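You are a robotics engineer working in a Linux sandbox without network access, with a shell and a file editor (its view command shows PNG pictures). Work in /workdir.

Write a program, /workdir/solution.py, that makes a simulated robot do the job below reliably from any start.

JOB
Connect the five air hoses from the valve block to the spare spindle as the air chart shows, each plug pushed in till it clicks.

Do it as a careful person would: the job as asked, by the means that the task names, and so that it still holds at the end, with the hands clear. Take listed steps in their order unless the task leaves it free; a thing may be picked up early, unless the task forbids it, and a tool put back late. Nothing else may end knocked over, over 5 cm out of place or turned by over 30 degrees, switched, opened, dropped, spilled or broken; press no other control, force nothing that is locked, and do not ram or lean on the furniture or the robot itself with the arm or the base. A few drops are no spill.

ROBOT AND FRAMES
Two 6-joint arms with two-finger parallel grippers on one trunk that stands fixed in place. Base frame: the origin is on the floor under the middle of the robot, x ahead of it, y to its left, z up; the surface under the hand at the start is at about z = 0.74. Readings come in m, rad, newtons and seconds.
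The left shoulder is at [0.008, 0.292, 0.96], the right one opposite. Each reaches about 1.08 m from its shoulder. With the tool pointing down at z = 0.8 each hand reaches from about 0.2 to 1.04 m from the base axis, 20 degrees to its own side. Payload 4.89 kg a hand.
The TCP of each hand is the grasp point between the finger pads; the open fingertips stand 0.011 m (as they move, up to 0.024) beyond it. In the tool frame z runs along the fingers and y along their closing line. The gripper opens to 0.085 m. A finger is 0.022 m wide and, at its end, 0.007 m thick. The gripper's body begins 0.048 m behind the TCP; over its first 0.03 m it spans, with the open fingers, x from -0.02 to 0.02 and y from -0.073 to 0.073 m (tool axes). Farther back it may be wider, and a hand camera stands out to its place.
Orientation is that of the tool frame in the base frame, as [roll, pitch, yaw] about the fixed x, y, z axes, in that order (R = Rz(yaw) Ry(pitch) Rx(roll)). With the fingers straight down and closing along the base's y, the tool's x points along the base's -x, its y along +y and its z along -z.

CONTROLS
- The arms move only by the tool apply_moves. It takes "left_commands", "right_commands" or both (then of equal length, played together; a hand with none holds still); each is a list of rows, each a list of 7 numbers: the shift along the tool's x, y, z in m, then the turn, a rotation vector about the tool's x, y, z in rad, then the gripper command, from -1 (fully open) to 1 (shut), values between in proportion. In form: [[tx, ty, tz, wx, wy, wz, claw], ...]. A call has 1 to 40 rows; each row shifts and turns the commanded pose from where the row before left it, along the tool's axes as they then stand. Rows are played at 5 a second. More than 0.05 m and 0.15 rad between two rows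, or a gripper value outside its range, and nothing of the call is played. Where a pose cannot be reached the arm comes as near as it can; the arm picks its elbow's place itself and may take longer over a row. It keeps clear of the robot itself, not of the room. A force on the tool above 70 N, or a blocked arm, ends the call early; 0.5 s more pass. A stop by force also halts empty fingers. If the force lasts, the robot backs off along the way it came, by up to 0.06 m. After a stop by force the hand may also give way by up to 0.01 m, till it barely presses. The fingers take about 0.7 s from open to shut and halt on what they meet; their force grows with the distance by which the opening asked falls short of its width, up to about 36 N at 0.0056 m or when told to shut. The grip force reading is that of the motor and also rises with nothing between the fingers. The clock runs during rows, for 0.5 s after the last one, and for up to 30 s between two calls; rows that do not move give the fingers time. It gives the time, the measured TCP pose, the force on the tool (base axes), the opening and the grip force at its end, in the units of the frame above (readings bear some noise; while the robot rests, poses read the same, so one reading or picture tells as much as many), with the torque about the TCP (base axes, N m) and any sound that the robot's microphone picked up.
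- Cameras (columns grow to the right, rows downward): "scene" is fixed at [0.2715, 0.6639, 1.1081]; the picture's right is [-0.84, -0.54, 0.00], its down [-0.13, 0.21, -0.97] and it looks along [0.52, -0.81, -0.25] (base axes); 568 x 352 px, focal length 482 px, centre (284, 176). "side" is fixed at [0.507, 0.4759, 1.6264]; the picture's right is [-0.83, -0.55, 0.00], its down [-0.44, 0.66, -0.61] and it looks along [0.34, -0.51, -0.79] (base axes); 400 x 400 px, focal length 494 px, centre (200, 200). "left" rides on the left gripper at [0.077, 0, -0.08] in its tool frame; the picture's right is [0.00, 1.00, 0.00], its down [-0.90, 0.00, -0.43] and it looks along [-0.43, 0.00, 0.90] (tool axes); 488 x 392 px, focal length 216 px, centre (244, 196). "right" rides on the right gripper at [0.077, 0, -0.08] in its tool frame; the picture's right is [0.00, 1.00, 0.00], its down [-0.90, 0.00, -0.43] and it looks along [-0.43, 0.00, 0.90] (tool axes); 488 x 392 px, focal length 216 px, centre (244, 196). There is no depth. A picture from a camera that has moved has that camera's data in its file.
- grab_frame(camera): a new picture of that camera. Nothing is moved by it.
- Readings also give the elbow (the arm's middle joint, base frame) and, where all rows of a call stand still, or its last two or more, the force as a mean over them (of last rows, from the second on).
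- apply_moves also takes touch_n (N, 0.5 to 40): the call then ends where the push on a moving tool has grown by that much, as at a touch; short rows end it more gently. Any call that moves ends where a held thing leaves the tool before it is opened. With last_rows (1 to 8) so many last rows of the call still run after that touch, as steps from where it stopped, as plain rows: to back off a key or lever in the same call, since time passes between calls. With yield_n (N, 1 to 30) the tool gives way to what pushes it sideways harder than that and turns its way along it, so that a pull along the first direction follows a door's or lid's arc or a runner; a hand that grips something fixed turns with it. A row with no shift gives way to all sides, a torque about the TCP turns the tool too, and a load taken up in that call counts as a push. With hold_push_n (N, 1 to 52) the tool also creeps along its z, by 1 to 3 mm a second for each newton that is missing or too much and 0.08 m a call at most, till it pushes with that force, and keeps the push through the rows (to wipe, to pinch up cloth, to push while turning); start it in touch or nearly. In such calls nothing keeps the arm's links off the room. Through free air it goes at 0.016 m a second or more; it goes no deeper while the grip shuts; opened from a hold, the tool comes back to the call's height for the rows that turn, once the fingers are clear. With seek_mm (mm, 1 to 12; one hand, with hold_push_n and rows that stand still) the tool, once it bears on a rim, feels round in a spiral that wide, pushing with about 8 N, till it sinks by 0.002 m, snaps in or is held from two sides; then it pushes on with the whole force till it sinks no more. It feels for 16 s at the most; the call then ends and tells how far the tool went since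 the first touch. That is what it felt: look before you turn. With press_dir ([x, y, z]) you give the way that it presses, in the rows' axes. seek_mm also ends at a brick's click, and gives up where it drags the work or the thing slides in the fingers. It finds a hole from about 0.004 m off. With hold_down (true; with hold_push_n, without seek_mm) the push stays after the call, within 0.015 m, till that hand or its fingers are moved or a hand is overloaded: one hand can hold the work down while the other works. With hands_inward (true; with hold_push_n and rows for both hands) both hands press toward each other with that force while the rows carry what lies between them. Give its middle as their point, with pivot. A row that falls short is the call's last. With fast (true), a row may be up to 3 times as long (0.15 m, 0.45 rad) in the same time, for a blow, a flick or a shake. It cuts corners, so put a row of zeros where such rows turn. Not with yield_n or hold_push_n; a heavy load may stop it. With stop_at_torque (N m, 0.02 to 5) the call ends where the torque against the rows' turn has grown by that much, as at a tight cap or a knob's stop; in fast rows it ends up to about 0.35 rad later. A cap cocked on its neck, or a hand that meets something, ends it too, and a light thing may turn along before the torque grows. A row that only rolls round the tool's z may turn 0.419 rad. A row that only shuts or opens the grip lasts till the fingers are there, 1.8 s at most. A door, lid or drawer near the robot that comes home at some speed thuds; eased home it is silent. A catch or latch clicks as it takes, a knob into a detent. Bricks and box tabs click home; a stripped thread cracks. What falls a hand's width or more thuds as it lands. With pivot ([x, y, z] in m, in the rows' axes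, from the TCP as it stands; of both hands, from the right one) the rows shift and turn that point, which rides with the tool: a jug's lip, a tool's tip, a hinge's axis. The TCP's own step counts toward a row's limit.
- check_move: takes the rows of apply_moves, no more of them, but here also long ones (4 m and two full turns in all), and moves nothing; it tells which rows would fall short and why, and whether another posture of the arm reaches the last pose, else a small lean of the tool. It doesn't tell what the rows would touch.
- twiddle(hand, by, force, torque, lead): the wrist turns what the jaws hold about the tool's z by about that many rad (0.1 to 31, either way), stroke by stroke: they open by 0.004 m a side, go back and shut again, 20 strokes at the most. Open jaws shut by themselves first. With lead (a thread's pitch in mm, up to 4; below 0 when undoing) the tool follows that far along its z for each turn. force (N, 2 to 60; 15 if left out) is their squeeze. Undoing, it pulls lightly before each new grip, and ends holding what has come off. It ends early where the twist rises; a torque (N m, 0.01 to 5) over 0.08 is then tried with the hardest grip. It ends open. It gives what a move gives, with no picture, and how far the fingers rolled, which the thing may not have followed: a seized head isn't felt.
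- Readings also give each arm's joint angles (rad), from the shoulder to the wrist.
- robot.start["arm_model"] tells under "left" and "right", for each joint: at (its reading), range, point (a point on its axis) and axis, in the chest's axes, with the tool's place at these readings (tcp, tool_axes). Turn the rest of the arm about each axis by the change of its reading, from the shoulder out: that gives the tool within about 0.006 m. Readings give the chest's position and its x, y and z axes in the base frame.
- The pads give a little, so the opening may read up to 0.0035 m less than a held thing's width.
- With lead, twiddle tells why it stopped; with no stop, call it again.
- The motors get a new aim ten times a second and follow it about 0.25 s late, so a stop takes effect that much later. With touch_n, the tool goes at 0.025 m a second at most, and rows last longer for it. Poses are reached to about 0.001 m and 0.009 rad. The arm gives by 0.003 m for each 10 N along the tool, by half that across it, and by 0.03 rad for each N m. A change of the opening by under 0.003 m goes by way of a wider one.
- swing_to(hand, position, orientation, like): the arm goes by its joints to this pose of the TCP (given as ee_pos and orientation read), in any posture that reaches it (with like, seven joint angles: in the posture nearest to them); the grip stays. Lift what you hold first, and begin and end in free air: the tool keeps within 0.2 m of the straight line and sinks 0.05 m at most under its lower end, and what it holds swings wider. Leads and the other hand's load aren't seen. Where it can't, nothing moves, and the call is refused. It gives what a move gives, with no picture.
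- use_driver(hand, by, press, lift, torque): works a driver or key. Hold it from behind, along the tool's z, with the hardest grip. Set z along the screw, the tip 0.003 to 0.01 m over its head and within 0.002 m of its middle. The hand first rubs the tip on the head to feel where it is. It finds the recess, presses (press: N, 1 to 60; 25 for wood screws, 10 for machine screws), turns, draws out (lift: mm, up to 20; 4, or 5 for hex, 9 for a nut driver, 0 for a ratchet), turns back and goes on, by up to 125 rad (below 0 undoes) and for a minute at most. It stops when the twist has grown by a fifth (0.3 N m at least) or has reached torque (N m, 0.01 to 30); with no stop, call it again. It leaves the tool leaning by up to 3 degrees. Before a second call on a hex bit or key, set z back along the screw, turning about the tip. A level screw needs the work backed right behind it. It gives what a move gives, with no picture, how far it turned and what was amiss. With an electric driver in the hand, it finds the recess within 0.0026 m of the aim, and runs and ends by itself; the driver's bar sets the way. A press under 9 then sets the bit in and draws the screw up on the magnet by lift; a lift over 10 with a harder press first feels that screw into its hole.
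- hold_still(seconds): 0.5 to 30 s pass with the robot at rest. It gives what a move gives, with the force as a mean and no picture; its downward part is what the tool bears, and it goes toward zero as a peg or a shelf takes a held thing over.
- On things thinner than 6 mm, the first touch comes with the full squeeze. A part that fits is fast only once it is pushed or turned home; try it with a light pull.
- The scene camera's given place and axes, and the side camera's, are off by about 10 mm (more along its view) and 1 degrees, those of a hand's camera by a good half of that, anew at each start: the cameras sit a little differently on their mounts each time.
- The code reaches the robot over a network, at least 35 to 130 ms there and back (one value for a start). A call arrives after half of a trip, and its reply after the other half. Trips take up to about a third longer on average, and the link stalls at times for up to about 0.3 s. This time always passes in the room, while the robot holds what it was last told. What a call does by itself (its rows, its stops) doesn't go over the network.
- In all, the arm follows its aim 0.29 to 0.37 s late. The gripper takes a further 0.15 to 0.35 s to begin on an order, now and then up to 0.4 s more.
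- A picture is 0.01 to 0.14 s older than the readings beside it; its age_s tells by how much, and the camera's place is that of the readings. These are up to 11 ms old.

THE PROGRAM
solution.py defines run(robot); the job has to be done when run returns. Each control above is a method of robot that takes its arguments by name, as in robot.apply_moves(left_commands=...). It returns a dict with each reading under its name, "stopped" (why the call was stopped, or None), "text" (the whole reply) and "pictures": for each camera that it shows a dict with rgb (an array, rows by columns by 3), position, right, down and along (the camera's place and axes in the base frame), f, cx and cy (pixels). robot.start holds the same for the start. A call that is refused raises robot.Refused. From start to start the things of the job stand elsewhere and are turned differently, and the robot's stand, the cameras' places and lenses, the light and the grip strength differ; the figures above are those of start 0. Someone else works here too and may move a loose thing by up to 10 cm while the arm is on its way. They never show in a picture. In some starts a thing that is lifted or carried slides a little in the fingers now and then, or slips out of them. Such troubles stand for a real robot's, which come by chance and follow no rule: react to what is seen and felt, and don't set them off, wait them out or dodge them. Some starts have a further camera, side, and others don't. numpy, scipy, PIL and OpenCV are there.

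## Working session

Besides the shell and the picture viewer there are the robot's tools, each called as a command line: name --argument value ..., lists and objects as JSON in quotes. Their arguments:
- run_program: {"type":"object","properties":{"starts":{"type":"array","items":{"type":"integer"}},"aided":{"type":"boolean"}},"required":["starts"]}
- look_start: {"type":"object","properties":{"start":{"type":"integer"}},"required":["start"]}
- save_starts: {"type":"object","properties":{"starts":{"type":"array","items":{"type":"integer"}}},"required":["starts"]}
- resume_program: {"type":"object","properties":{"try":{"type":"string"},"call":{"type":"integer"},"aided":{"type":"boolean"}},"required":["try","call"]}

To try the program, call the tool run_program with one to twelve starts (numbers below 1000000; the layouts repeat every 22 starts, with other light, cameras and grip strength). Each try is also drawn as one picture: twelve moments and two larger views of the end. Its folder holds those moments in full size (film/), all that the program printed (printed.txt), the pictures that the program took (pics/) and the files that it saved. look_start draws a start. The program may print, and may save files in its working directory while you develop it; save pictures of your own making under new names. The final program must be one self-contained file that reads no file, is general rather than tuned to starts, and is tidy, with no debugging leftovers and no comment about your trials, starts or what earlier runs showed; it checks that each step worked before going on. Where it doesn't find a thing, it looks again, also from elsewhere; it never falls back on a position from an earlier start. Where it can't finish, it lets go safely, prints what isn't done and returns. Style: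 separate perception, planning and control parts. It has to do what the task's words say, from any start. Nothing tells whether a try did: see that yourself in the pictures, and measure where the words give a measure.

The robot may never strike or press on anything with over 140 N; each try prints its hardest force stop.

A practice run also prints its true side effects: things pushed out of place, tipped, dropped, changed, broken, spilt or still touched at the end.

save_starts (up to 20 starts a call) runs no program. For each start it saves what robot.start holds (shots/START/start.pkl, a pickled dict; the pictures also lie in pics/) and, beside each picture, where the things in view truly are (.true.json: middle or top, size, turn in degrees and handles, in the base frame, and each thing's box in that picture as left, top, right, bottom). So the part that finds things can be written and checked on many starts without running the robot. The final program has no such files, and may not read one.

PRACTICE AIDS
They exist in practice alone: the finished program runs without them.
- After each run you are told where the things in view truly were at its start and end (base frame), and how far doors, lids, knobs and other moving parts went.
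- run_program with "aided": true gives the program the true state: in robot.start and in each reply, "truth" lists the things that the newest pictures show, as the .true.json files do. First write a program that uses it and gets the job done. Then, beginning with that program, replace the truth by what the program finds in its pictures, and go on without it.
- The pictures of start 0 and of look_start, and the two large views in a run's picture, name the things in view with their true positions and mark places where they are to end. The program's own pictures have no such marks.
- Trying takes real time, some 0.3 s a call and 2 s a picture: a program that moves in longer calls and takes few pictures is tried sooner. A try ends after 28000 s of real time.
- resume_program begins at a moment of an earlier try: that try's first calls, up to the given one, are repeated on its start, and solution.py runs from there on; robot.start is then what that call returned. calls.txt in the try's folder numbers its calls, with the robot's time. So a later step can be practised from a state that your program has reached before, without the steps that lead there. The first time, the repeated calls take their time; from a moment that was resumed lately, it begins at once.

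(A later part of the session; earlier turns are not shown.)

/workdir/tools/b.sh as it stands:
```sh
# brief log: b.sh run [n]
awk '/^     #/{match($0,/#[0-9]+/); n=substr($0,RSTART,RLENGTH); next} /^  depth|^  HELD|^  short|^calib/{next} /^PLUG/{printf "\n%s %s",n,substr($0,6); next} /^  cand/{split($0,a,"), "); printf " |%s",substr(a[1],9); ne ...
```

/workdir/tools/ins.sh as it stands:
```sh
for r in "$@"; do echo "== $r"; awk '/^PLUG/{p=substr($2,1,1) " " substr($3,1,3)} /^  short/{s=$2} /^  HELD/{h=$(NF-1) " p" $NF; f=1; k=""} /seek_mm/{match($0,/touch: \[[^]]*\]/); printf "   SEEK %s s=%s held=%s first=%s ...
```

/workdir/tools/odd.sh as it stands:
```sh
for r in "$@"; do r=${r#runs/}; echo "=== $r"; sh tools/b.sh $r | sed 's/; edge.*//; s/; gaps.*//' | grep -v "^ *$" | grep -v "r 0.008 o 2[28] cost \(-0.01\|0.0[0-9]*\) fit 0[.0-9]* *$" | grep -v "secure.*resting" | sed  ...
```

run_program --starts '[67,68,69,70,71,73,75,78,85,86,84,74]'

```text
start 67: the program ran to its end; ended at 380 s after 215 calls; force stops 0; side effects: none; picture: runs/018_start67/film.png
truly, at the start (base frame, m): green air hose middle [0.658, -0.201, 0.744]; green hose plug middle [0.624, 0.131, 0.748], turned 7.0 degrees; green hose plug middle [0.691, -0.533, 0.748], turned -175.0 degrees; blue air hose middle [0.804, -0.049, 0.744]; blue hose plug middle [0.759, 0.269, 0.748], turned -171.0 degrees; blue hose plug middle [0.85, -0.368, 0.748], turned 7.0 degrees; orange air hose middle [0.695, -0.027, 0.744]; orange hose plug middle [0.65, 0.304, 0.748], turned 9.0 degrees; orange hose plug middle [0.739, -0.357, 0.748], turned -173.0 degrees; red air hose middle [0.781, -0.13, 0.745]; red hose plug middle [0.845, 0.181, 0.748], turned 157.0 degrees;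 red hose plug middle [0.774, -0.45, 0.748], turned 4.0 degrees; yellow air hose middle [0.849, -0.021, 0.745]; yellow hose plug middle [0.869, 0.31, 0.748], turned 173.0 degrees; yellow hose plug middle [0.785, -0.344, 0.748], turned -26.0 degrees
truly, at the end (base frame, m): green air hose middle [0.702, -0.158, 0.762]; green hose plug middle [0.864, -0.019, 0.782], turned -89.0 degrees; green hose plug middle [0.864, -0.305, 0.782], turned -90.0 degrees; blue air hose middle [0.728, -0.051, 0.757]; blue hose plug middle [0.864, 0.143, 0.782], turned 101.0 degrees; blue hose plug middle [0.864, -0.251, 0.782], turned -91.0 degrees; orange air hose middle [0.702, -0.222, 0.759]; orange hose plug middle [0.864, -0.073, 0.782], turned -87.0 degrees; orange hose plug middle [0.864, -0.359, 0.782], turned -90.0 degrees; red air hose middle [0.711, -0.066, 0.759]; red hose plug middle [0.864, 0.089, 0.782], turned -89.0 degrees; red hose plug middle [0.864, -0.197, 0.782], turned -90.0 degrees; yellow air hose middle [0.733, -0.186, 0.759]; yellow hose plug middle [0.864, 0.035, 0.782], turned 87.0 degrees; yellow hose plug middle [0.864, -0.413, 0.782], turned -99.0 degrees
END t 379.8 calls 215 cpu 34

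start 68: the program ran to its end; ended at 464 s after 252 calls; force stops 0; side effects: none; picture: runs/018_start68/film.png
truly, at the start (base frame, m): green air hose middle [0.635, -0.057, 0.744]; green hose plug middle [0.625, 0.277, 0.748], turned 3.0 degrees; green hose plug middle [0.643, -0.39, 0.748], turned -179.0 degrees; blue air hose middle [0.704, 0.03, 0.744]; blue hose plug middle [0.709, 0.352, 0.748], turned 178.0 degrees; blue hose plug middle [0.701, -0.291, 0.748], turned 0.0 degrees; orange air hose middle [0.736, -0.084, 0.744]; orange hose plug middle [0.735, 0.249, 0.748], turned 1.0 degrees; orange hose plug middle [0.735, -0.418, 0.748], turned 179.0 degrees; red air hose middle [0.821, 0.016, 0.744]; red hose plug middle [0.797, 0.334, 0.748], turned 178.0 degrees; red hose plug middle [0.855, -0.302, 0.748], turned -1.0 degrees; yellow air hose middle [0.842, -0.094, 0.746]; yellow hose plug middle [0.855, 0.237, 0.748], turned -172.0 degrees; yellow hose plug middle [0.827, -0.425, 0.748], turned 5.0 degrees
truly, at the end (base frame, m): green air hose middle [0.702, -0.11, 0.761]; green hose plug middle [0.864, 0.031, 0.782], turned 33.0 degrees; green hose plug middle [0.864, -0.255, 0.781], turned -104.0 degrees; blue air hose middle [0.726, -0.003, 0.764]; blue hose plug middle [0.864, 0.193, 0.782], turned -83.0 degrees; blue hose plug middle [0.864, -0.201, 0.782], turned -88.0 degrees; orange air hose middle [0.704, -0.188, 0.76]; orange hose plug middle [0.864, -0.023, 0.782], turned -88.0 degrees; orange hose plug middle [0.864, -0.309, 0.782], turned -88.0 degrees; red air hose middle [0.713, -0.012, 0.756]; red hose plug middle [0.864, 0.139, 0.782], turned 83.0 degrees; red hose plug middle [0.864, -0.147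, 0.782], turned 93.0 degrees; yellow air hose middle [0.732, -0.132, 0.76]; yellow hose plug middle [0.864, 0.085, 0.782], turned 86.0 degrees; yellow hose plug middle [0.864, -0.363, 0.782], turned 94.0 degrees
END t 463.9 calls 252 cpu 38

start 69: the program ran to its end; ended at 504 s after 264 calls; force stops 0; side effects: none; picture: runs/018_start69/film.png
truly, at the start (base frame, m): green air hose middle [0.627, 0.015, 0.744]; green hose plug middle [0.623, 0.349, 0.748], turned 2.0 degrees; green hose plug middle [0.629, -0.318, 0.748], turned 180.0 degrees; blue air hose middle [0.685, -0.157, 0.744]; blue hose plug middle [0.699, 0.165, 0.748], turned 149.0 degrees; blue hose plug middle [0.672, -0.478, 0.748], turned 6.0 degrees; orange air hose middle [0.824, -0.184, 0.745]; orange hose plug middle [0.856, 0.146, 0.748], turned 3.0 degrees; orange hose plug middle [0.766, -0.511, 0.748], turned 174.0 degrees; red air hose middle [0.754, -0.023, 0.744]; red hose plug middle [0.732, 0.297, 0.748], turned 5.0 degrees; red hose plug middle [0.751, -0.343, 0.748], turned 171.0 degrees; yellow air hose middle [0.806, -0.095, 0.744]; yellow hose plug middle [0.811, 0.237, 0.748], turned 1.0 degrees; yellow hose plug middle [0.805, -0.428, 0.748], turned 174.0 degrees
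truly, at the end (base frame, m): green air hose middle [0.702, -0.118, 0.761]; green hose plug middle [0.864, 0.031, 0.782], turned -84.0 degrees; green hose plug middle [0.864, -0.255, 0.782], turned -88.0 degrees; blue air hose middle [0.725, -0.002, 0.766]; blue hose plug middle [0.864, 0.193, 0.782], turned -62.0 degrees; blue hose plug middle [0.864, -0.201, 0.782], turned -91.0 degrees; orange air hose middle [0.704, -0.176, 0.758]; orange hose plug middle [0.864, -0.023, 0.782], turned -88.0 degrees; orange hose plug middle [0.864, -0.309, 0.782], turned -89.0 degrees; red air hose middle [0.71, -0.01, 0.759]; red hose plug middle [0.864, 0.139, 0.782], turned -85.0 degrees; red hose plug middle [0.864, -0.147, 0.782], turned -91.0 degrees; yellow air hose middle [0.733, -0.137, 0.757]; yellow hose plug middle [0.864, 0.085, 0.782], turned -65.0 degrees; yellow hose plug middle [0.864, -0.363, 0.782], turned -93.0 degrees
END t 504.3 calls 264 cpu 39

start 70: the program ran to its end; ended at 459 s after 251 calls; force stops 0; side effects: none; picture: runs/018_start70/film.png
truly, at the start (base frame, m): green air hose middle [0.672, -0.134, 0.744]; green hose plug middle [0.633, 0.196, 0.748], turned 7.0 degrees; green hose plug middle [0.721, -0.463, 0.748], turned -175.0 degrees; blue air hose middle [0.673, 0.07, 0.745]; blue hose plug middle [0.654, 0.39, 0.748], turned -178.0 degrees; blue hose plug middle [0.656, -0.247, 0.748], turned -31.0 degrees; orange air hose middle [0.712, -0.019, 0.744]; orange hose plug middle [0.704, 0.315, 0.748], turned 2.0 degrees; orange hose plug middle [0.719, -0.352, 0.748], turned -180.0 degrees; red air hose middle [0.788, 0.072, 0.744]; red hose plug middle [0.828, 0.39, 0.748], turned 174.0 degrees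; red hose plug middle [0.692, -0.229, 0.754], turned -13.0 degrees; yellow air hose middle [0.814, -0.06, 0.744]; yellow hose plug middle [0.864, 0.27, 0.748], turned -8.0 degrees; yellow hose plug middle [0.76, -0.389, 0.748], turned 169.0 degrees
truly, at the end (base frame, m): green air hose middle [0.702, -0.06, 0.762]; green hose plug middle [0.864, 0.081, 0.782], turned -83.0 degrees; green hose plug middle [0.864, -0.205, 0.782], turned -91.0 degrees; blue air hose middle [0.726, 0.046, 0.765]; blue hose plug middle [0.864, 0.243, 0.782], turned 87.0 degrees; blue hose plug middle [0.864, -0.151, 0.782], turned -83.0 degrees; orange air hose middle [0.704, -0.134, 0.76]; orange hose plug middle [0.864, 0.027, 0.782], turned -84.0 degrees; orange hose plug middle [0.864, -0.259, 0.782], turned -90.0 degrees; red air hose middle [0.714, 0.036, 0.756]; red hose plug middle [0.864, 0.189, 0.782], turned 89.0 degrees; red hose plug middle [0.864, -0.097, 0.782], turned -92.0 degrees; yellow air hose middle [0.732, -0.084, 0.76]; yellow hose plug middle [0.864, 0.135, 0.782], turned 88.0 degrees; yellow hose plug middle [0.864, -0.313, 0.782], turned -98.0 degrees
END t 458.7 calls 251 cpu 37

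start 71: the program ran to its end; ended at 401 s after 215 calls; force stops 0; side effects: none; picture: runs/018_start71/film.png
truly, at the start (base frame, m): green air hose middle [0.662, -0.16, 0.744]; green hose plug middle [0.642, 0.173, 0.748], turned 4.0 degrees; green hose plug middle [0.68, -0.493, 0.748], turned -178.0 degrees; blue air hose middle [0.681, -0.055, 0.744]; blue hose plug middle [0.675, 0.266, 0.748], turned -180.0 degrees; blue hose plug middle [0.689, -0.377, 0.748], turned 2.0 degrees; orange air hose middle [0.741, -0.054, 0.745]; orange hose plug middle [0.779, 0.276, 0.748], turned -15.0 degrees; orange hose plug middle [0.724, -0.387, 0.748], turned 177.0 degrees; red air hose middle [0.766, -0.133, 0.744]; red hose plug middle [0.791, 0.186, 0.748], turned 171.0 degrees; red hose plug middle [0.764, -0.454, 0.748], turned -1.0 degrees; yellow air hose middle [0.779, 0.032, 0.745]; yellow hose plug middle [0.729, 0.362, 0.748], turned -174.0 degrees; yellow hose plug middle [0.818, -0.298, 0.748], turned 4.0 degrees
truly, at the end (base frame, m): green air hose middle [0.702, -0.109, 0.761]; green hose plug middle [0.864, 0.031, 0.782], turned -45.0 degrees; green hose plug middle [0.864, -0.255, 0.782], turned -93.0 degrees; blue air hose middle [0.726, -0.008, 0.763]; blue hose plug middle [0.864, 0.193, 0.782], turned -83.0 degrees; blue hose plug middle [0.864, -0.201, 0.782], turned -91.0 degrees; orange air hose middle [0.704, -0.182, 0.759]; orange hose plug middle [0.864, -0.023, 0.782], turned -90.0 degrees; orange hose plug middle [0.864, -0.309, 0.782], turned -90.0 degrees; red air hose middle [0.712, -0.012, 0.757]; red hose plug middle [0.864, 0.139, 0.782], turned 39.0 degrees; red hose plug middle [0.864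, -0.147, 0.782], turned -93.0 degrees; yellow air hose middle [0.735, -0.136, 0.757]; yellow hose plug middle [0.864, 0.085, 0.782], turned 89.0 degrees; yellow hose plug middle [0.864, -0.363, 0.782], turned -94.0 degrees
END t 401.2 calls 215 cpu 33

start 73: the program ran to its end; ended at 444 s after 240 calls; force stops 0; side effects: none; picture: runs/018_start73/film.png
truly, at the start (base frame, m): green air hose middle [0.638, -0.107, 0.744]; green hose plug middle [0.628, 0.226, 0.748], turned 7.0 degrees; green hose plug middle [0.632, -0.441, 0.748], turned 178.0 degrees; blue air hose middle [0.673, -0.09, 0.744]; blue hose plug middle [0.699, 0.229, 0.748], turned 173.0 degrees; blue hose plug middle [0.676, -0.411, 0.748], turned 0.0 degrees; orange air hose middle [0.855, -0.008, 0.744]; orange hose plug middle [0.851, 0.325, 0.748], turned 1.0 degrees; orange hose plug middle [0.856, -0.342, 0.748], turned 180.0 degrees; red air hose middle [0.709, -0.002, 0.746]; red hose plug middle [0.646, 0.312, 0.748], turned -173.0 degrees; red hose plug middle [0.768, -0.317, 0.748], turned 7.0 degrees; yellow air hose middle [0.763, -0.089, 0.744]; yellow hose plug middle [0.768, 0.244, 0.748], turned 0.0 degrees; yellow hose plug middle [0.756, -0.423, 0.748], turned 178.0 degrees
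truly, at the end (base frame, m): green air hose middle [0.702, -0.119, 0.761]; green hose plug middle [0.864, 0.031, 0.782], turned -88.0 degrees; green hose plug middle [0.864, -0.255, 0.782], turned -90.0 degrees; blue air hose middle [0.726, -0.002, 0.766]; blue hose plug middle [0.864, 0.193, 0.782], turned -82.0 degrees; blue hose plug middle [0.865, -0.201, 0.782], turned -90.0 degrees; orange air hose middle [0.706, -0.193, 0.759]; orange hose plug middle [0.864, -0.023, 0.782], turned -89.0 degrees; orange hose plug middle [0.864, -0.309, 0.782], turned -88.0 degrees; red air hose middle [0.71, -0.001, 0.759]; red hose plug middle [0.864, 0.139, 0.782], turned 89.0 degrees; red hose plug middle [0.864, -0.147, 0.782], turned 89.0 degrees; yellow air hose middle [0.734, -0.136, 0.757]; yellow hose plug middle [0.864, 0.085, 0.782], turned -88.0 degrees; yellow hose plug middle [0.864, -0.363, 0.782], turned -90.0 degrees
END t 444.1 calls 240 cpu 35

start 75: the program ran to its end; ended at 446 s after 254 calls; force stops 0; side effects: none; picture: runs/018_start75/film.png
truly, at the start (base frame, m): green air hose middle [0.64, -0.13, 0.744]; green hose plug middle [0.645, 0.204, 0.748], turned 0.0 degrees; green hose plug middle [0.633, -0.463, 0.748], turned 178.0 degrees; blue air hose middle [0.707, 0.012, 0.745]; blue hose plug middle [0.73, 0.331, 0.748], turned 5.0 degrees; blue hose plug middle [0.675, -0.307, 0.748], turned 179.0 degrees; orange air hose middle [0.704, -0.042, 0.744]; orange hose plug middle [0.689, 0.289, 0.748], turned -4.0 degrees; orange hose plug middle [0.722, -0.372, 0.748], turned 175.0 degrees; red air hose middle [0.763, -0.046, 0.744]; red hose plug middle [0.769, 0.276, 0.748], turned 178.0 degrees;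 red hose plug middle [0.759, -0.367, 0.748], turned 0.0 degrees; yellow air hose middle [0.841, 0.001, 0.744]; yellow hose plug middle [0.819, 0.334, 0.748], turned 5.0 degrees; yellow hose plug middle [0.862, -0.332, 0.748], turned -177.0 degrees
truly, at the end (base frame, m): green air hose middle [0.706, -0.138, 0.761]; green hose plug middle [0.864, 0.031, 0.782], turned -88.0 degrees; green hose plug middle [0.864, -0.255, 0.782], turned -90.0 degrees; blue air hose middle [0.725, -0.005, 0.764]; blue hose plug middle [0.864, 0.193, 0.782], turned -88.0 degrees; blue hose plug middle [0.864, -0.201, 0.782], turned -92.0 degrees; orange air hose middle [0.704, -0.146, 0.764]; orange hose plug middle [0.864, -0.023, 0.782], turned -89.0 degrees; orange hose plug middle [0.864, -0.309, 0.782], turned -91.0 degrees; red air hose middle [0.711, -0.014, 0.757]; red hose plug middle [0.864, 0.139, 0.782], turned -31.0 degrees; red hose plug middle [0.864, -0.147, 0.782], turned -94.0 degrees; yellow air hose middle [0.733, -0.137, 0.757]; yellow hose plug middle [0.864, 0.085, 0.782], turned -85.0 degrees; yellow hose plug middle [0.864, -0.363, 0.782], turned -93.0 degrees
END t 445.8 calls 254 cpu 39

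start 78: the program ran to its end; ended at 430 s after 242 calls; force stops 0; side effects: none; picture: runs/018_start78/film.png
truly, at the start (base frame, m): green air hose middle [0.715, -0.05, 0.744]; green hose plug middle [0.722, 0.283, 0.748], turned 0.0 degrees; green hose plug middle [0.707, -0.384, 0.748], turned 178.0 degrees; blue air hose middle [0.646, -0.103, 0.744]; blue hose plug middle [0.622, 0.217, 0.748], turned 156.0 degrees; blue hose plug middle [0.669, -0.424, 0.748], turned 13.0 degrees; orange air hose middle [0.781, -0.054, 0.745]; orange hose plug middle [0.774, 0.279, 0.748], turned -176.0 degrees; orange hose plug middle [0.802, -0.386, 0.748], turned -1.0 degrees; red air hose middle [0.803, -0.197, 0.746]; red hose plug middle [0.855, 0.12, 0.748], turned 171.0 degrees; red hose plug middle [0.762, -0.515, 0.748], turned -5.0 degrees; yellow air hose middle [0.791, -0.141, 0.745]; yellow hose plug middle [0.744, 0.184, 0.748], turned 175.0 degrees; yellow hose plug middle [0.864, -0.464, 0.748], turned 7.0 degrees
truly, at the end (base frame, m): green air hose middle [0.716, -0.143, 0.76]; green hose plug middle [0.864, -0.019, 0.782], turned -90.0 degrees; green hose plug middle [0.864, -0.305, 0.782], turned -89.0 degrees; blue air hose middle [0.725, -0.06, 0.762]; blue hose plug middle [0.864, 0.143, 0.782], turned -75.0 degrees; blue hose plug middle [0.864, -0.251, 0.782], turned -91.0 degrees; orange air hose middle [0.729, -0.157, 0.769]; orange hose plug middle [0.864, -0.073, 0.782], turned -91.0 degrees; orange hose plug middle [0.864, -0.359, 0.782], turned -90.0 degrees; red air hose middle [0.743, -0.11, 0.758]; red hose plug middle [0.864, 0.089, 0.782], turned 90.0 degrees; red hose plug middle [0.864,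 -0.197, 0.782], turned 92.0 degrees; yellow air hose middle [0.734, -0.175, 0.758]; yellow hose plug middle [0.864, 0.035, 0.782], turned -84.0 degrees; yellow hose plug middle [0.864, -0.413, 0.782], turned -95.0 degrees
END t 429.9 calls 242 cpu 39

start 85: the program ran to its end; ended at 384 s after 217 calls; force stops 0; side effects: none; picture: runs/018_start85/film.png
truly, at the start (base frame, m): green air hose middle [0.644, -0.094, 0.744]; green hose plug middle [0.634, 0.239, 0.748], turned 2.0 degrees; green hose plug middle [0.652, -0.428, 0.748], turned -179.0 degrees; blue air hose middle [0.765, -0.033, 0.744]; blue hose plug middle [0.785, 0.288, 0.748], turned 18.0 degrees; blue hose plug middle [0.745, -0.354, 0.748], turned 32.0 degrees; orange air hose middle [0.833, -0.233, 0.744]; orange hose plug middle [0.789, 0.096, 0.748], turned -178.0 degrees; orange hose plug middle [0.857, -0.563, 0.748], turned -5.0 degrees; red air hose middle [0.817, -0.14, 0.746]; red hose plug middle [0.875, 0.176, 0.748], turned 177.0 degrees; red hose plug middle [0.766, -0.456, 0.748], turned -3.0 degrees; yellow air hose middle [0.859, -0.071, 0.747]; yellow hose plug middle [0.845, 0.259, 0.748], turned -178.0 degrees; yellow hose plug middle [0.806, -0.389, 0.748], turned -31.0 degrees
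truly, at the end (base frame, m): green air hose middle [0.702, -0.159, 0.761]; green hose plug middle [0.864, -0.019, 0.782], turned -90.0 degrees; green hose plug middle [0.864, -0.305, 0.782], turned -90.0 degrees; blue air hose middle [0.727, -0.059, 0.76]; blue hose plug middle [0.864, 0.143, 0.782], turned -70.0 degrees; blue hose plug middle [0.864, -0.251, 0.782], turned -90.0 degrees; orange air hose middle [0.765, -0.229, 0.762]; orange hose plug middle [0.864, -0.073, 0.782], turned -90.0 degrees; orange hose plug middle [0.864, -0.359, 0.782], turned -89.0 degrees; red air hose middle [0.71, -0.048, 0.759]; red hose plug middle [0.864, 0.089, 0.782], turned -88.0 degrees; red hose plug middle [0.864, -0.197, 0.782], turned -89.0 degrees; yellow air hose middle [0.735, -0.187, 0.759]; yellow hose plug middle [0.864, 0.035, 0.782], turned 90.0 degrees; yellow hose plug middle [0.864, -0.413, 0.782], turned 90.0 degrees
END t 384.3 calls 217 cpu 34

start 86: the program ran to its end; ended at 493 s after 265 calls; force stops 0; side effects: none; picture: runs/018_start86/film.png
truly, at the start (base frame, m): green air hose middle [0.701, 0.056, 0.745]; green hose plug middle [0.683, 0.388, 0.748], turned 180.0 degrees; green hose plug middle [0.717, -0.276, 0.748], turned -2.0 degrees; blue air hose middle [0.636, -0.007, 0.744]; blue hose plug middle [0.657, 0.314, 0.748], turned 44.0 degrees; blue hose plug middle [0.616, -0.328, 0.748], turned 14.0 degrees; orange air hose middle [0.697, -0.039, 0.744]; orange hose plug middle [0.74, 0.291, 0.748], turned -3.0 degrees; orange hose plug middle [0.662, -0.369, 0.748], turned -178.0 degrees; red air hose middle [0.813, 0.025, 0.744]; red hose plug middle [0.867, 0.342, 0.748], turned 170.0 degrees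; red hose plug middle [0.761, -0.293, 0.748], turned -9.0 degrees; yellow air hose middle [0.874, -0.13, 0.744]; yellow hose plug middle [0.858, 0.203, 0.748], turned 4.0 degrees; yellow hose plug middle [0.888, -0.463, 0.748], turned -178.0 degrees
truly, at the end (base frame, m): green air hose middle [0.703, -0.098, 0.763]; green hose plug middle [0.864, 0.031, 0.782], turned -91.0 degrees; green hose plug middle [0.864, -0.255, 0.782], turned -90.0 degrees; blue air hose middle [0.725, -0.006, 0.767]; blue hose plug middle [0.864, 0.193, 0.782], turned -90.0 degrees; blue hose plug middle [0.864, -0.201, 0.782], turned -90.0 degrees; orange air hose middle [0.703, -0.161, 0.76]; orange hose plug middle [0.864, -0.023, 0.782], turned -90.0 degrees; orange hose plug middle [0.864, -0.309, 0.782], turned -91.0 degrees; red air hose middle [0.71, -0.004, 0.758]; red hose plug middle [0.864, 0.139, 0.782], turned 67.0 degrees; red hose plug middle [0.864, -0.147, 0.782], turned -89.0 degrees; yellow air hose middle [0.733, -0.139, 0.757]; yellow hose plug middle [0.864, 0.085, 0.782], turned 88.0 degrees; yellow hose plug middle [0.864, -0.363, 0.782], turned -86.0 degrees
END t 492.8 calls 265 cpu 38

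start 84: the program ran to its end; ended at 568 s after 297 calls; force stops 0; side effects: none; picture: runs/018_start84/film.png
truly, at the start (base frame, m): green air hose middle [0.667, 0.01, 0.744]; green hose plug middle [0.671, 0.344, 0.748], turned 0.0 degrees; green hose plug middle [0.661, -0.323, 0.748], turned 178.0 degrees; blue air hose middle [0.649, -0.107, 0.744]; blue hose plug middle [0.66, 0.215, 0.748], turned 177.0 degrees; blue hose plug middle [0.639, -0.428, 0.748], turned -1.0 degrees; orange air hose middle [0.746, -0.021, 0.744]; orange hose plug middle [0.746, 0.313, 0.748], turned 1.0 degrees; orange hose plug middle [0.744, -0.354, 0.748], turned 179.0 degrees; red air hose middle [0.763, -0.113, 0.744]; red hose plug middle [0.761, 0.208, 0.748], turned 180.0 degrees; red hose plug middle [0.768, -0.435, 0.748], turned 2.0 degrees; yellow air hose middle [0.824, -0.049, 0.744]; yellow hose plug middle [0.8, 0.284, 0.748], turned 5.0 degrees; yellow hose plug middle [0.846, -0.382, 0.748], turned -177.0 degrees
truly, at the end (base frame, m): green air hose middle [0.71, -0.074, 0.762]; green hose plug middle [0.864, 0.031, 0.782], turned -89.0 degrees; green hose plug middle [0.864, -0.255, 0.782], turned -92.0 degrees; blue air hose middle [0.732, -0.023, 0.762]; blue hose plug middle [0.864, 0.193, 0.782], turned -87.0 degrees; blue hose plug middle [0.864, -0.201, 0.782], turned -91.0 degrees; orange air hose middle [0.702, -0.159, 0.76]; orange hose plug middle [0.864, -0.023, 0.782], turned -89.0 degrees; orange hose plug middle [0.864, -0.309, 0.782], turned -89.0 degrees; red air hose middle [0.711, -0.007, 0.756]; red hose plug middle [0.864, 0.139, 0.782], turned 72.0 degrees; red hose plug middle [0.864, -0.147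, 0.782], turned -97.0 degrees; yellow air hose middle [0.739, -0.137, 0.757]; yellow hose plug middle [0.864, 0.085, 0.782], turned -88.0 degrees; yellow hose plug middle [0.864, -0.363, 0.782], turned -92.0 degrees
Trying again: the green plug has slid in the fingers.
END t 567.5 calls 297 cpu 43

start 74: the program ran to its end; ended at 421 s after 230 calls; force stops 0; side effects: none; picture: runs/018_start74/film.png
truly, at the start (base frame, m): green air hose middle [0.638, -0.069, 0.744]; green hose plug middle [0.643, 0.264, 0.748], turned 0.0 degrees; green hose plug middle [0.631, -0.403, 0.748], turned 178.0 degrees; blue air hose middle [0.68, -0.035, 0.744]; blue hose plug middle [0.689, 0.287, 0.748], turned 150.0 degrees; blue hose plug middle [0.67, -0.356, 0.748], turned 7.0 degrees; orange air hose middle [0.86, -0.202, 0.744]; orange hose plug middle [0.841, 0.131, 0.748], turned 0.0 degrees; orange hose plug middle [0.877, -0.534, 0.748], turned -178.0 degrees; red air hose middle [0.804, -0.101, 0.744]; red hose plug middle [0.756, 0.217, 0.748], turned 10.0 degrees; red hose plug middle [0.844, -0.419, 0.748], turned -177.0 degrees; yellow air hose middle [0.851, 0.014, 0.746]; yellow hose plug middle [0.891, 0.345, 0.748], turned -3.0 degrees; yellow hose plug middle [0.801, -0.316, 0.748], turned 172.0 degrees
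truly, at the end (base frame, m): green air hose middle [0.702, -0.111, 0.761]; green hose plug middle [0.864, 0.031, 0.782], turned -90.0 degrees; green hose plug middle [0.864, -0.255, 0.782], turned -92.0 degrees; blue air hose middle [0.726, -0.004, 0.766]; blue hose plug middle [0.864, 0.193, 0.782], turned -84.0 degrees; blue hose plug middle [0.864, -0.201, 0.782], turned -89.0 degrees; orange air hose middle [0.709, -0.19, 0.759]; orange hose plug middle [0.864, -0.023, 0.782], turned -91.0 degrees; orange hose plug middle [0.864, -0.309, 0.782], turned -90.0 degrees; red air hose middle [0.715, -0.028, 0.758]; red hose plug middle [0.864, 0.139, 0.782], turned 84.0 degrees; red hose plug middle [0.864, -0.147, 0.782], turned -102.0 degrees; yellow air hose middle [0.735, -0.127, 0.762]; yellow hose plug middle [0.864, 0.085, 0.782], turned 89.0 degrees; yellow hose plug middle [0.864, -0.363, 0.782], turned 75.0 degrees
END t 420.8 calls 230 cpu 36
```

```bash
cd /workdir; N=9 sh tools/odd.sh runs/018_* | sed 's/ ; grasp / G/; s/\[[-0-9. ]*\] h [-0-9.]* //; s/ ; resting.*/ R/' | cut -c1-150; sh tools/ins.sh runs/018_* | grep -c SEEK;  sh tools/ins.sh runs/018_* | grep -c ROCK; for r in runs/018_*; do grep -c "heard: snap" $r/debug.txt; done | tr '\n' ' '; cat runs/018_*/debug.txt | grep -o "heard: [a-z ,]*" | sort | uniq -c
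```

```text
=== 018_start67
#127 spindle blue 0 |(0.76, [0.85, -0.375], -1.38)] c0.83 Gr [ 0.844 -0.37 ] r 0.008 o 22 cost 0.16 fit None R
=== 018_start68
#70 valve yellow 0 |(0.84, [0.856, 0.235], 1.71 c0.86 Gl [0.851 0.267] r 0.0037 o 19 cost 0.14 fit None R
#133 spindle red 0 |(0.7, [0.876, -0.341], -1.24 Gr r 0.003 o 18 cost 0.2 fit None R
#146 spindle red 1 |(0.81, [0.784, -0.317], -0.98 Gr r 0.003 o 18 cost 0.15 fit None R
#176 spindle blue 0 |(0.81, [0.674, -0.288], -1.41 c0.83 Gr r 0.008 o 28 cost 0.19 fit 0 
=== 018_start69
#35 valve orange 0 |(0.85, [0.856, 0.143], 1.61 c0.89 Gl [0.848 0.144] r 0.008 o 22 cost 0.19 fit None R
#133 spindle red 0 |(0.8, [0.723, -0.345], -1.76 c0.84 Gr r 0.0037 o 19 cost 0.19 fit None R
#146 spindle red 1 |(0.74, [0.761, -0.294], -1.34 c0.81 Gr r 0.008 o 28 cost 0.11 fit 0 
#200 spindle orange 0 |(0.84, [0.856, -0.426], -0.93 Gr r 0.003 o 18 cost 0.15 fit None R
#230 spindle yellow 0 |(0.82, [0.87, -0.402], -0.94 c0.88 Gr [ 0.846 -0.374] r 0.005 o 16 cost 0.2 fit None R
=== 018_start70
#57 valve yellow 0 |(0.78, [0.862, 0.267], 1.41 c0.87 Gl [0.864 0.3 ] r 0.0037 o 13 cost 0.19 fit None R
#120 spindle red 0 |(0.82, [0.686, -0.231], -2.06 Gr r 0.003 o 18 cost 0.21 fit None R
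#133 spindle red 1 |(0.81, [0.869, -0.187], -0.82)] Gr r 0.003 o 18 cost 0.15 fit None R
#181 spindle green 0 |(0.82, [0.715, -0.434], -1.24 c0.84 Gr r 0.005 o 16 cost 0.13 fit None R
=== 018_start71
#181 spindle yellow 0 |(0.8, [0.862, -0.403], -0.94)] c0.89 Gr [ 0.854 -0.405] r 0.008 o 22 cost 0.17 fit None R
=== 018_start73
#121 spindle red 0 |(0.78, [0.763, -0.334], -1.15 c0.82 Gr r 0.0037 o 13 cost 0.17 fit None R
#170 spindle green 0 |(0.81, [0.746, -0.443], -1.27 Gr r 0.003 o 18 cost 0.14 fit None R
=== 018_start74
#35 valve orange 0 |(0.85, [0.841, 0.127], 1.57 c0.89 Gl [0.836 0.126] r 0.008 o 22 cost 0.14 fit None R
=== 018_start75
#216 spindle yellow 0 |(0.55, [0.886, -0.416], -0.94)] |(0.63, [0.869, 0.118], 0.03 |(0.45, [0.853, -0.375], 2.23 Gr [ 0.848 -0.352] r 0.003 o 0 cost 
=== 018_start78
#89 valve red 0 |(0.78, [0.855, 0.117], 1.41 c0.85 Gl [0.846 0.118] r 0.008 o 22 cost 0.17 fit None R
#208 spindle yellow 0 |(0.78, [0.869, -0.433], -0.86)] c0.84 Gr [ 0.844 -0.411] r 0.005 o 16 cost 0.2 fit None R
=== 018_start84
#172 spindle green 0 |(0.78, [0.756, -0.239], -1.15 c0.86 Gr r 0.008 o 28 cost 0.17 fit 0 ;the green plug has slid in the fingers. R
#206 spindle orange 0 |(0.7, [0.848, -0.112], 0.19 Gr r 0.003 o 18 cost 0.23 fit None R
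#218 spindle orange 1 |(0.73, [0.847, -0.111], 0.23 Gr r 0.003 o 18 cost 0.25 fit None R
#230 spindle orange 2 |(0.74, [0.847, -0.109], 0.26 c0.85 Gr [ 0.842 -0.108] r 0.008 o 22 cost 0.16 fit None R
#262 spindle yellow 0 |(0.82, [0.864, -0.436], -1.08)] c0.88 Gr [ 0.859 -0.435] r 0.008 o 22 cost 0.14 fit None R
=== 018_start85
#74 valve red 0 |(0.82, [0.867, 0.175], 1.54 c0.89 Gl [0.862 0.204] r 0.0037 o 13 cost 0.17 fit None R
=== 018_start86
#84 valve yellow 0 |(0.81, [0.858, 0.201], 1.64 Gl [0.86 0.158] r 0.003 o 0 cost 0.23 fit None
#95 valve yellow 1 |(0.83, [0.835, 0.206], 1.64 c0.85 Gl [0.833 0.202] r 0.008 o 28 cost 0.1 fit 0 
#165 spindle blue 0 |(0.81, [0.685, -0.332], -1.31 Gr r 0.003 o 12 cost 0.14 fit None R
#231 spindle yellow 0 |(0.81, [0.893, -0.456], -1.15)] c0.86 Gr r 0.0037 o 19 cost 0.12 fit None R
22
1
10 10 10 10 10 10 10 10 10 10 10 10     120 heard: snap
```

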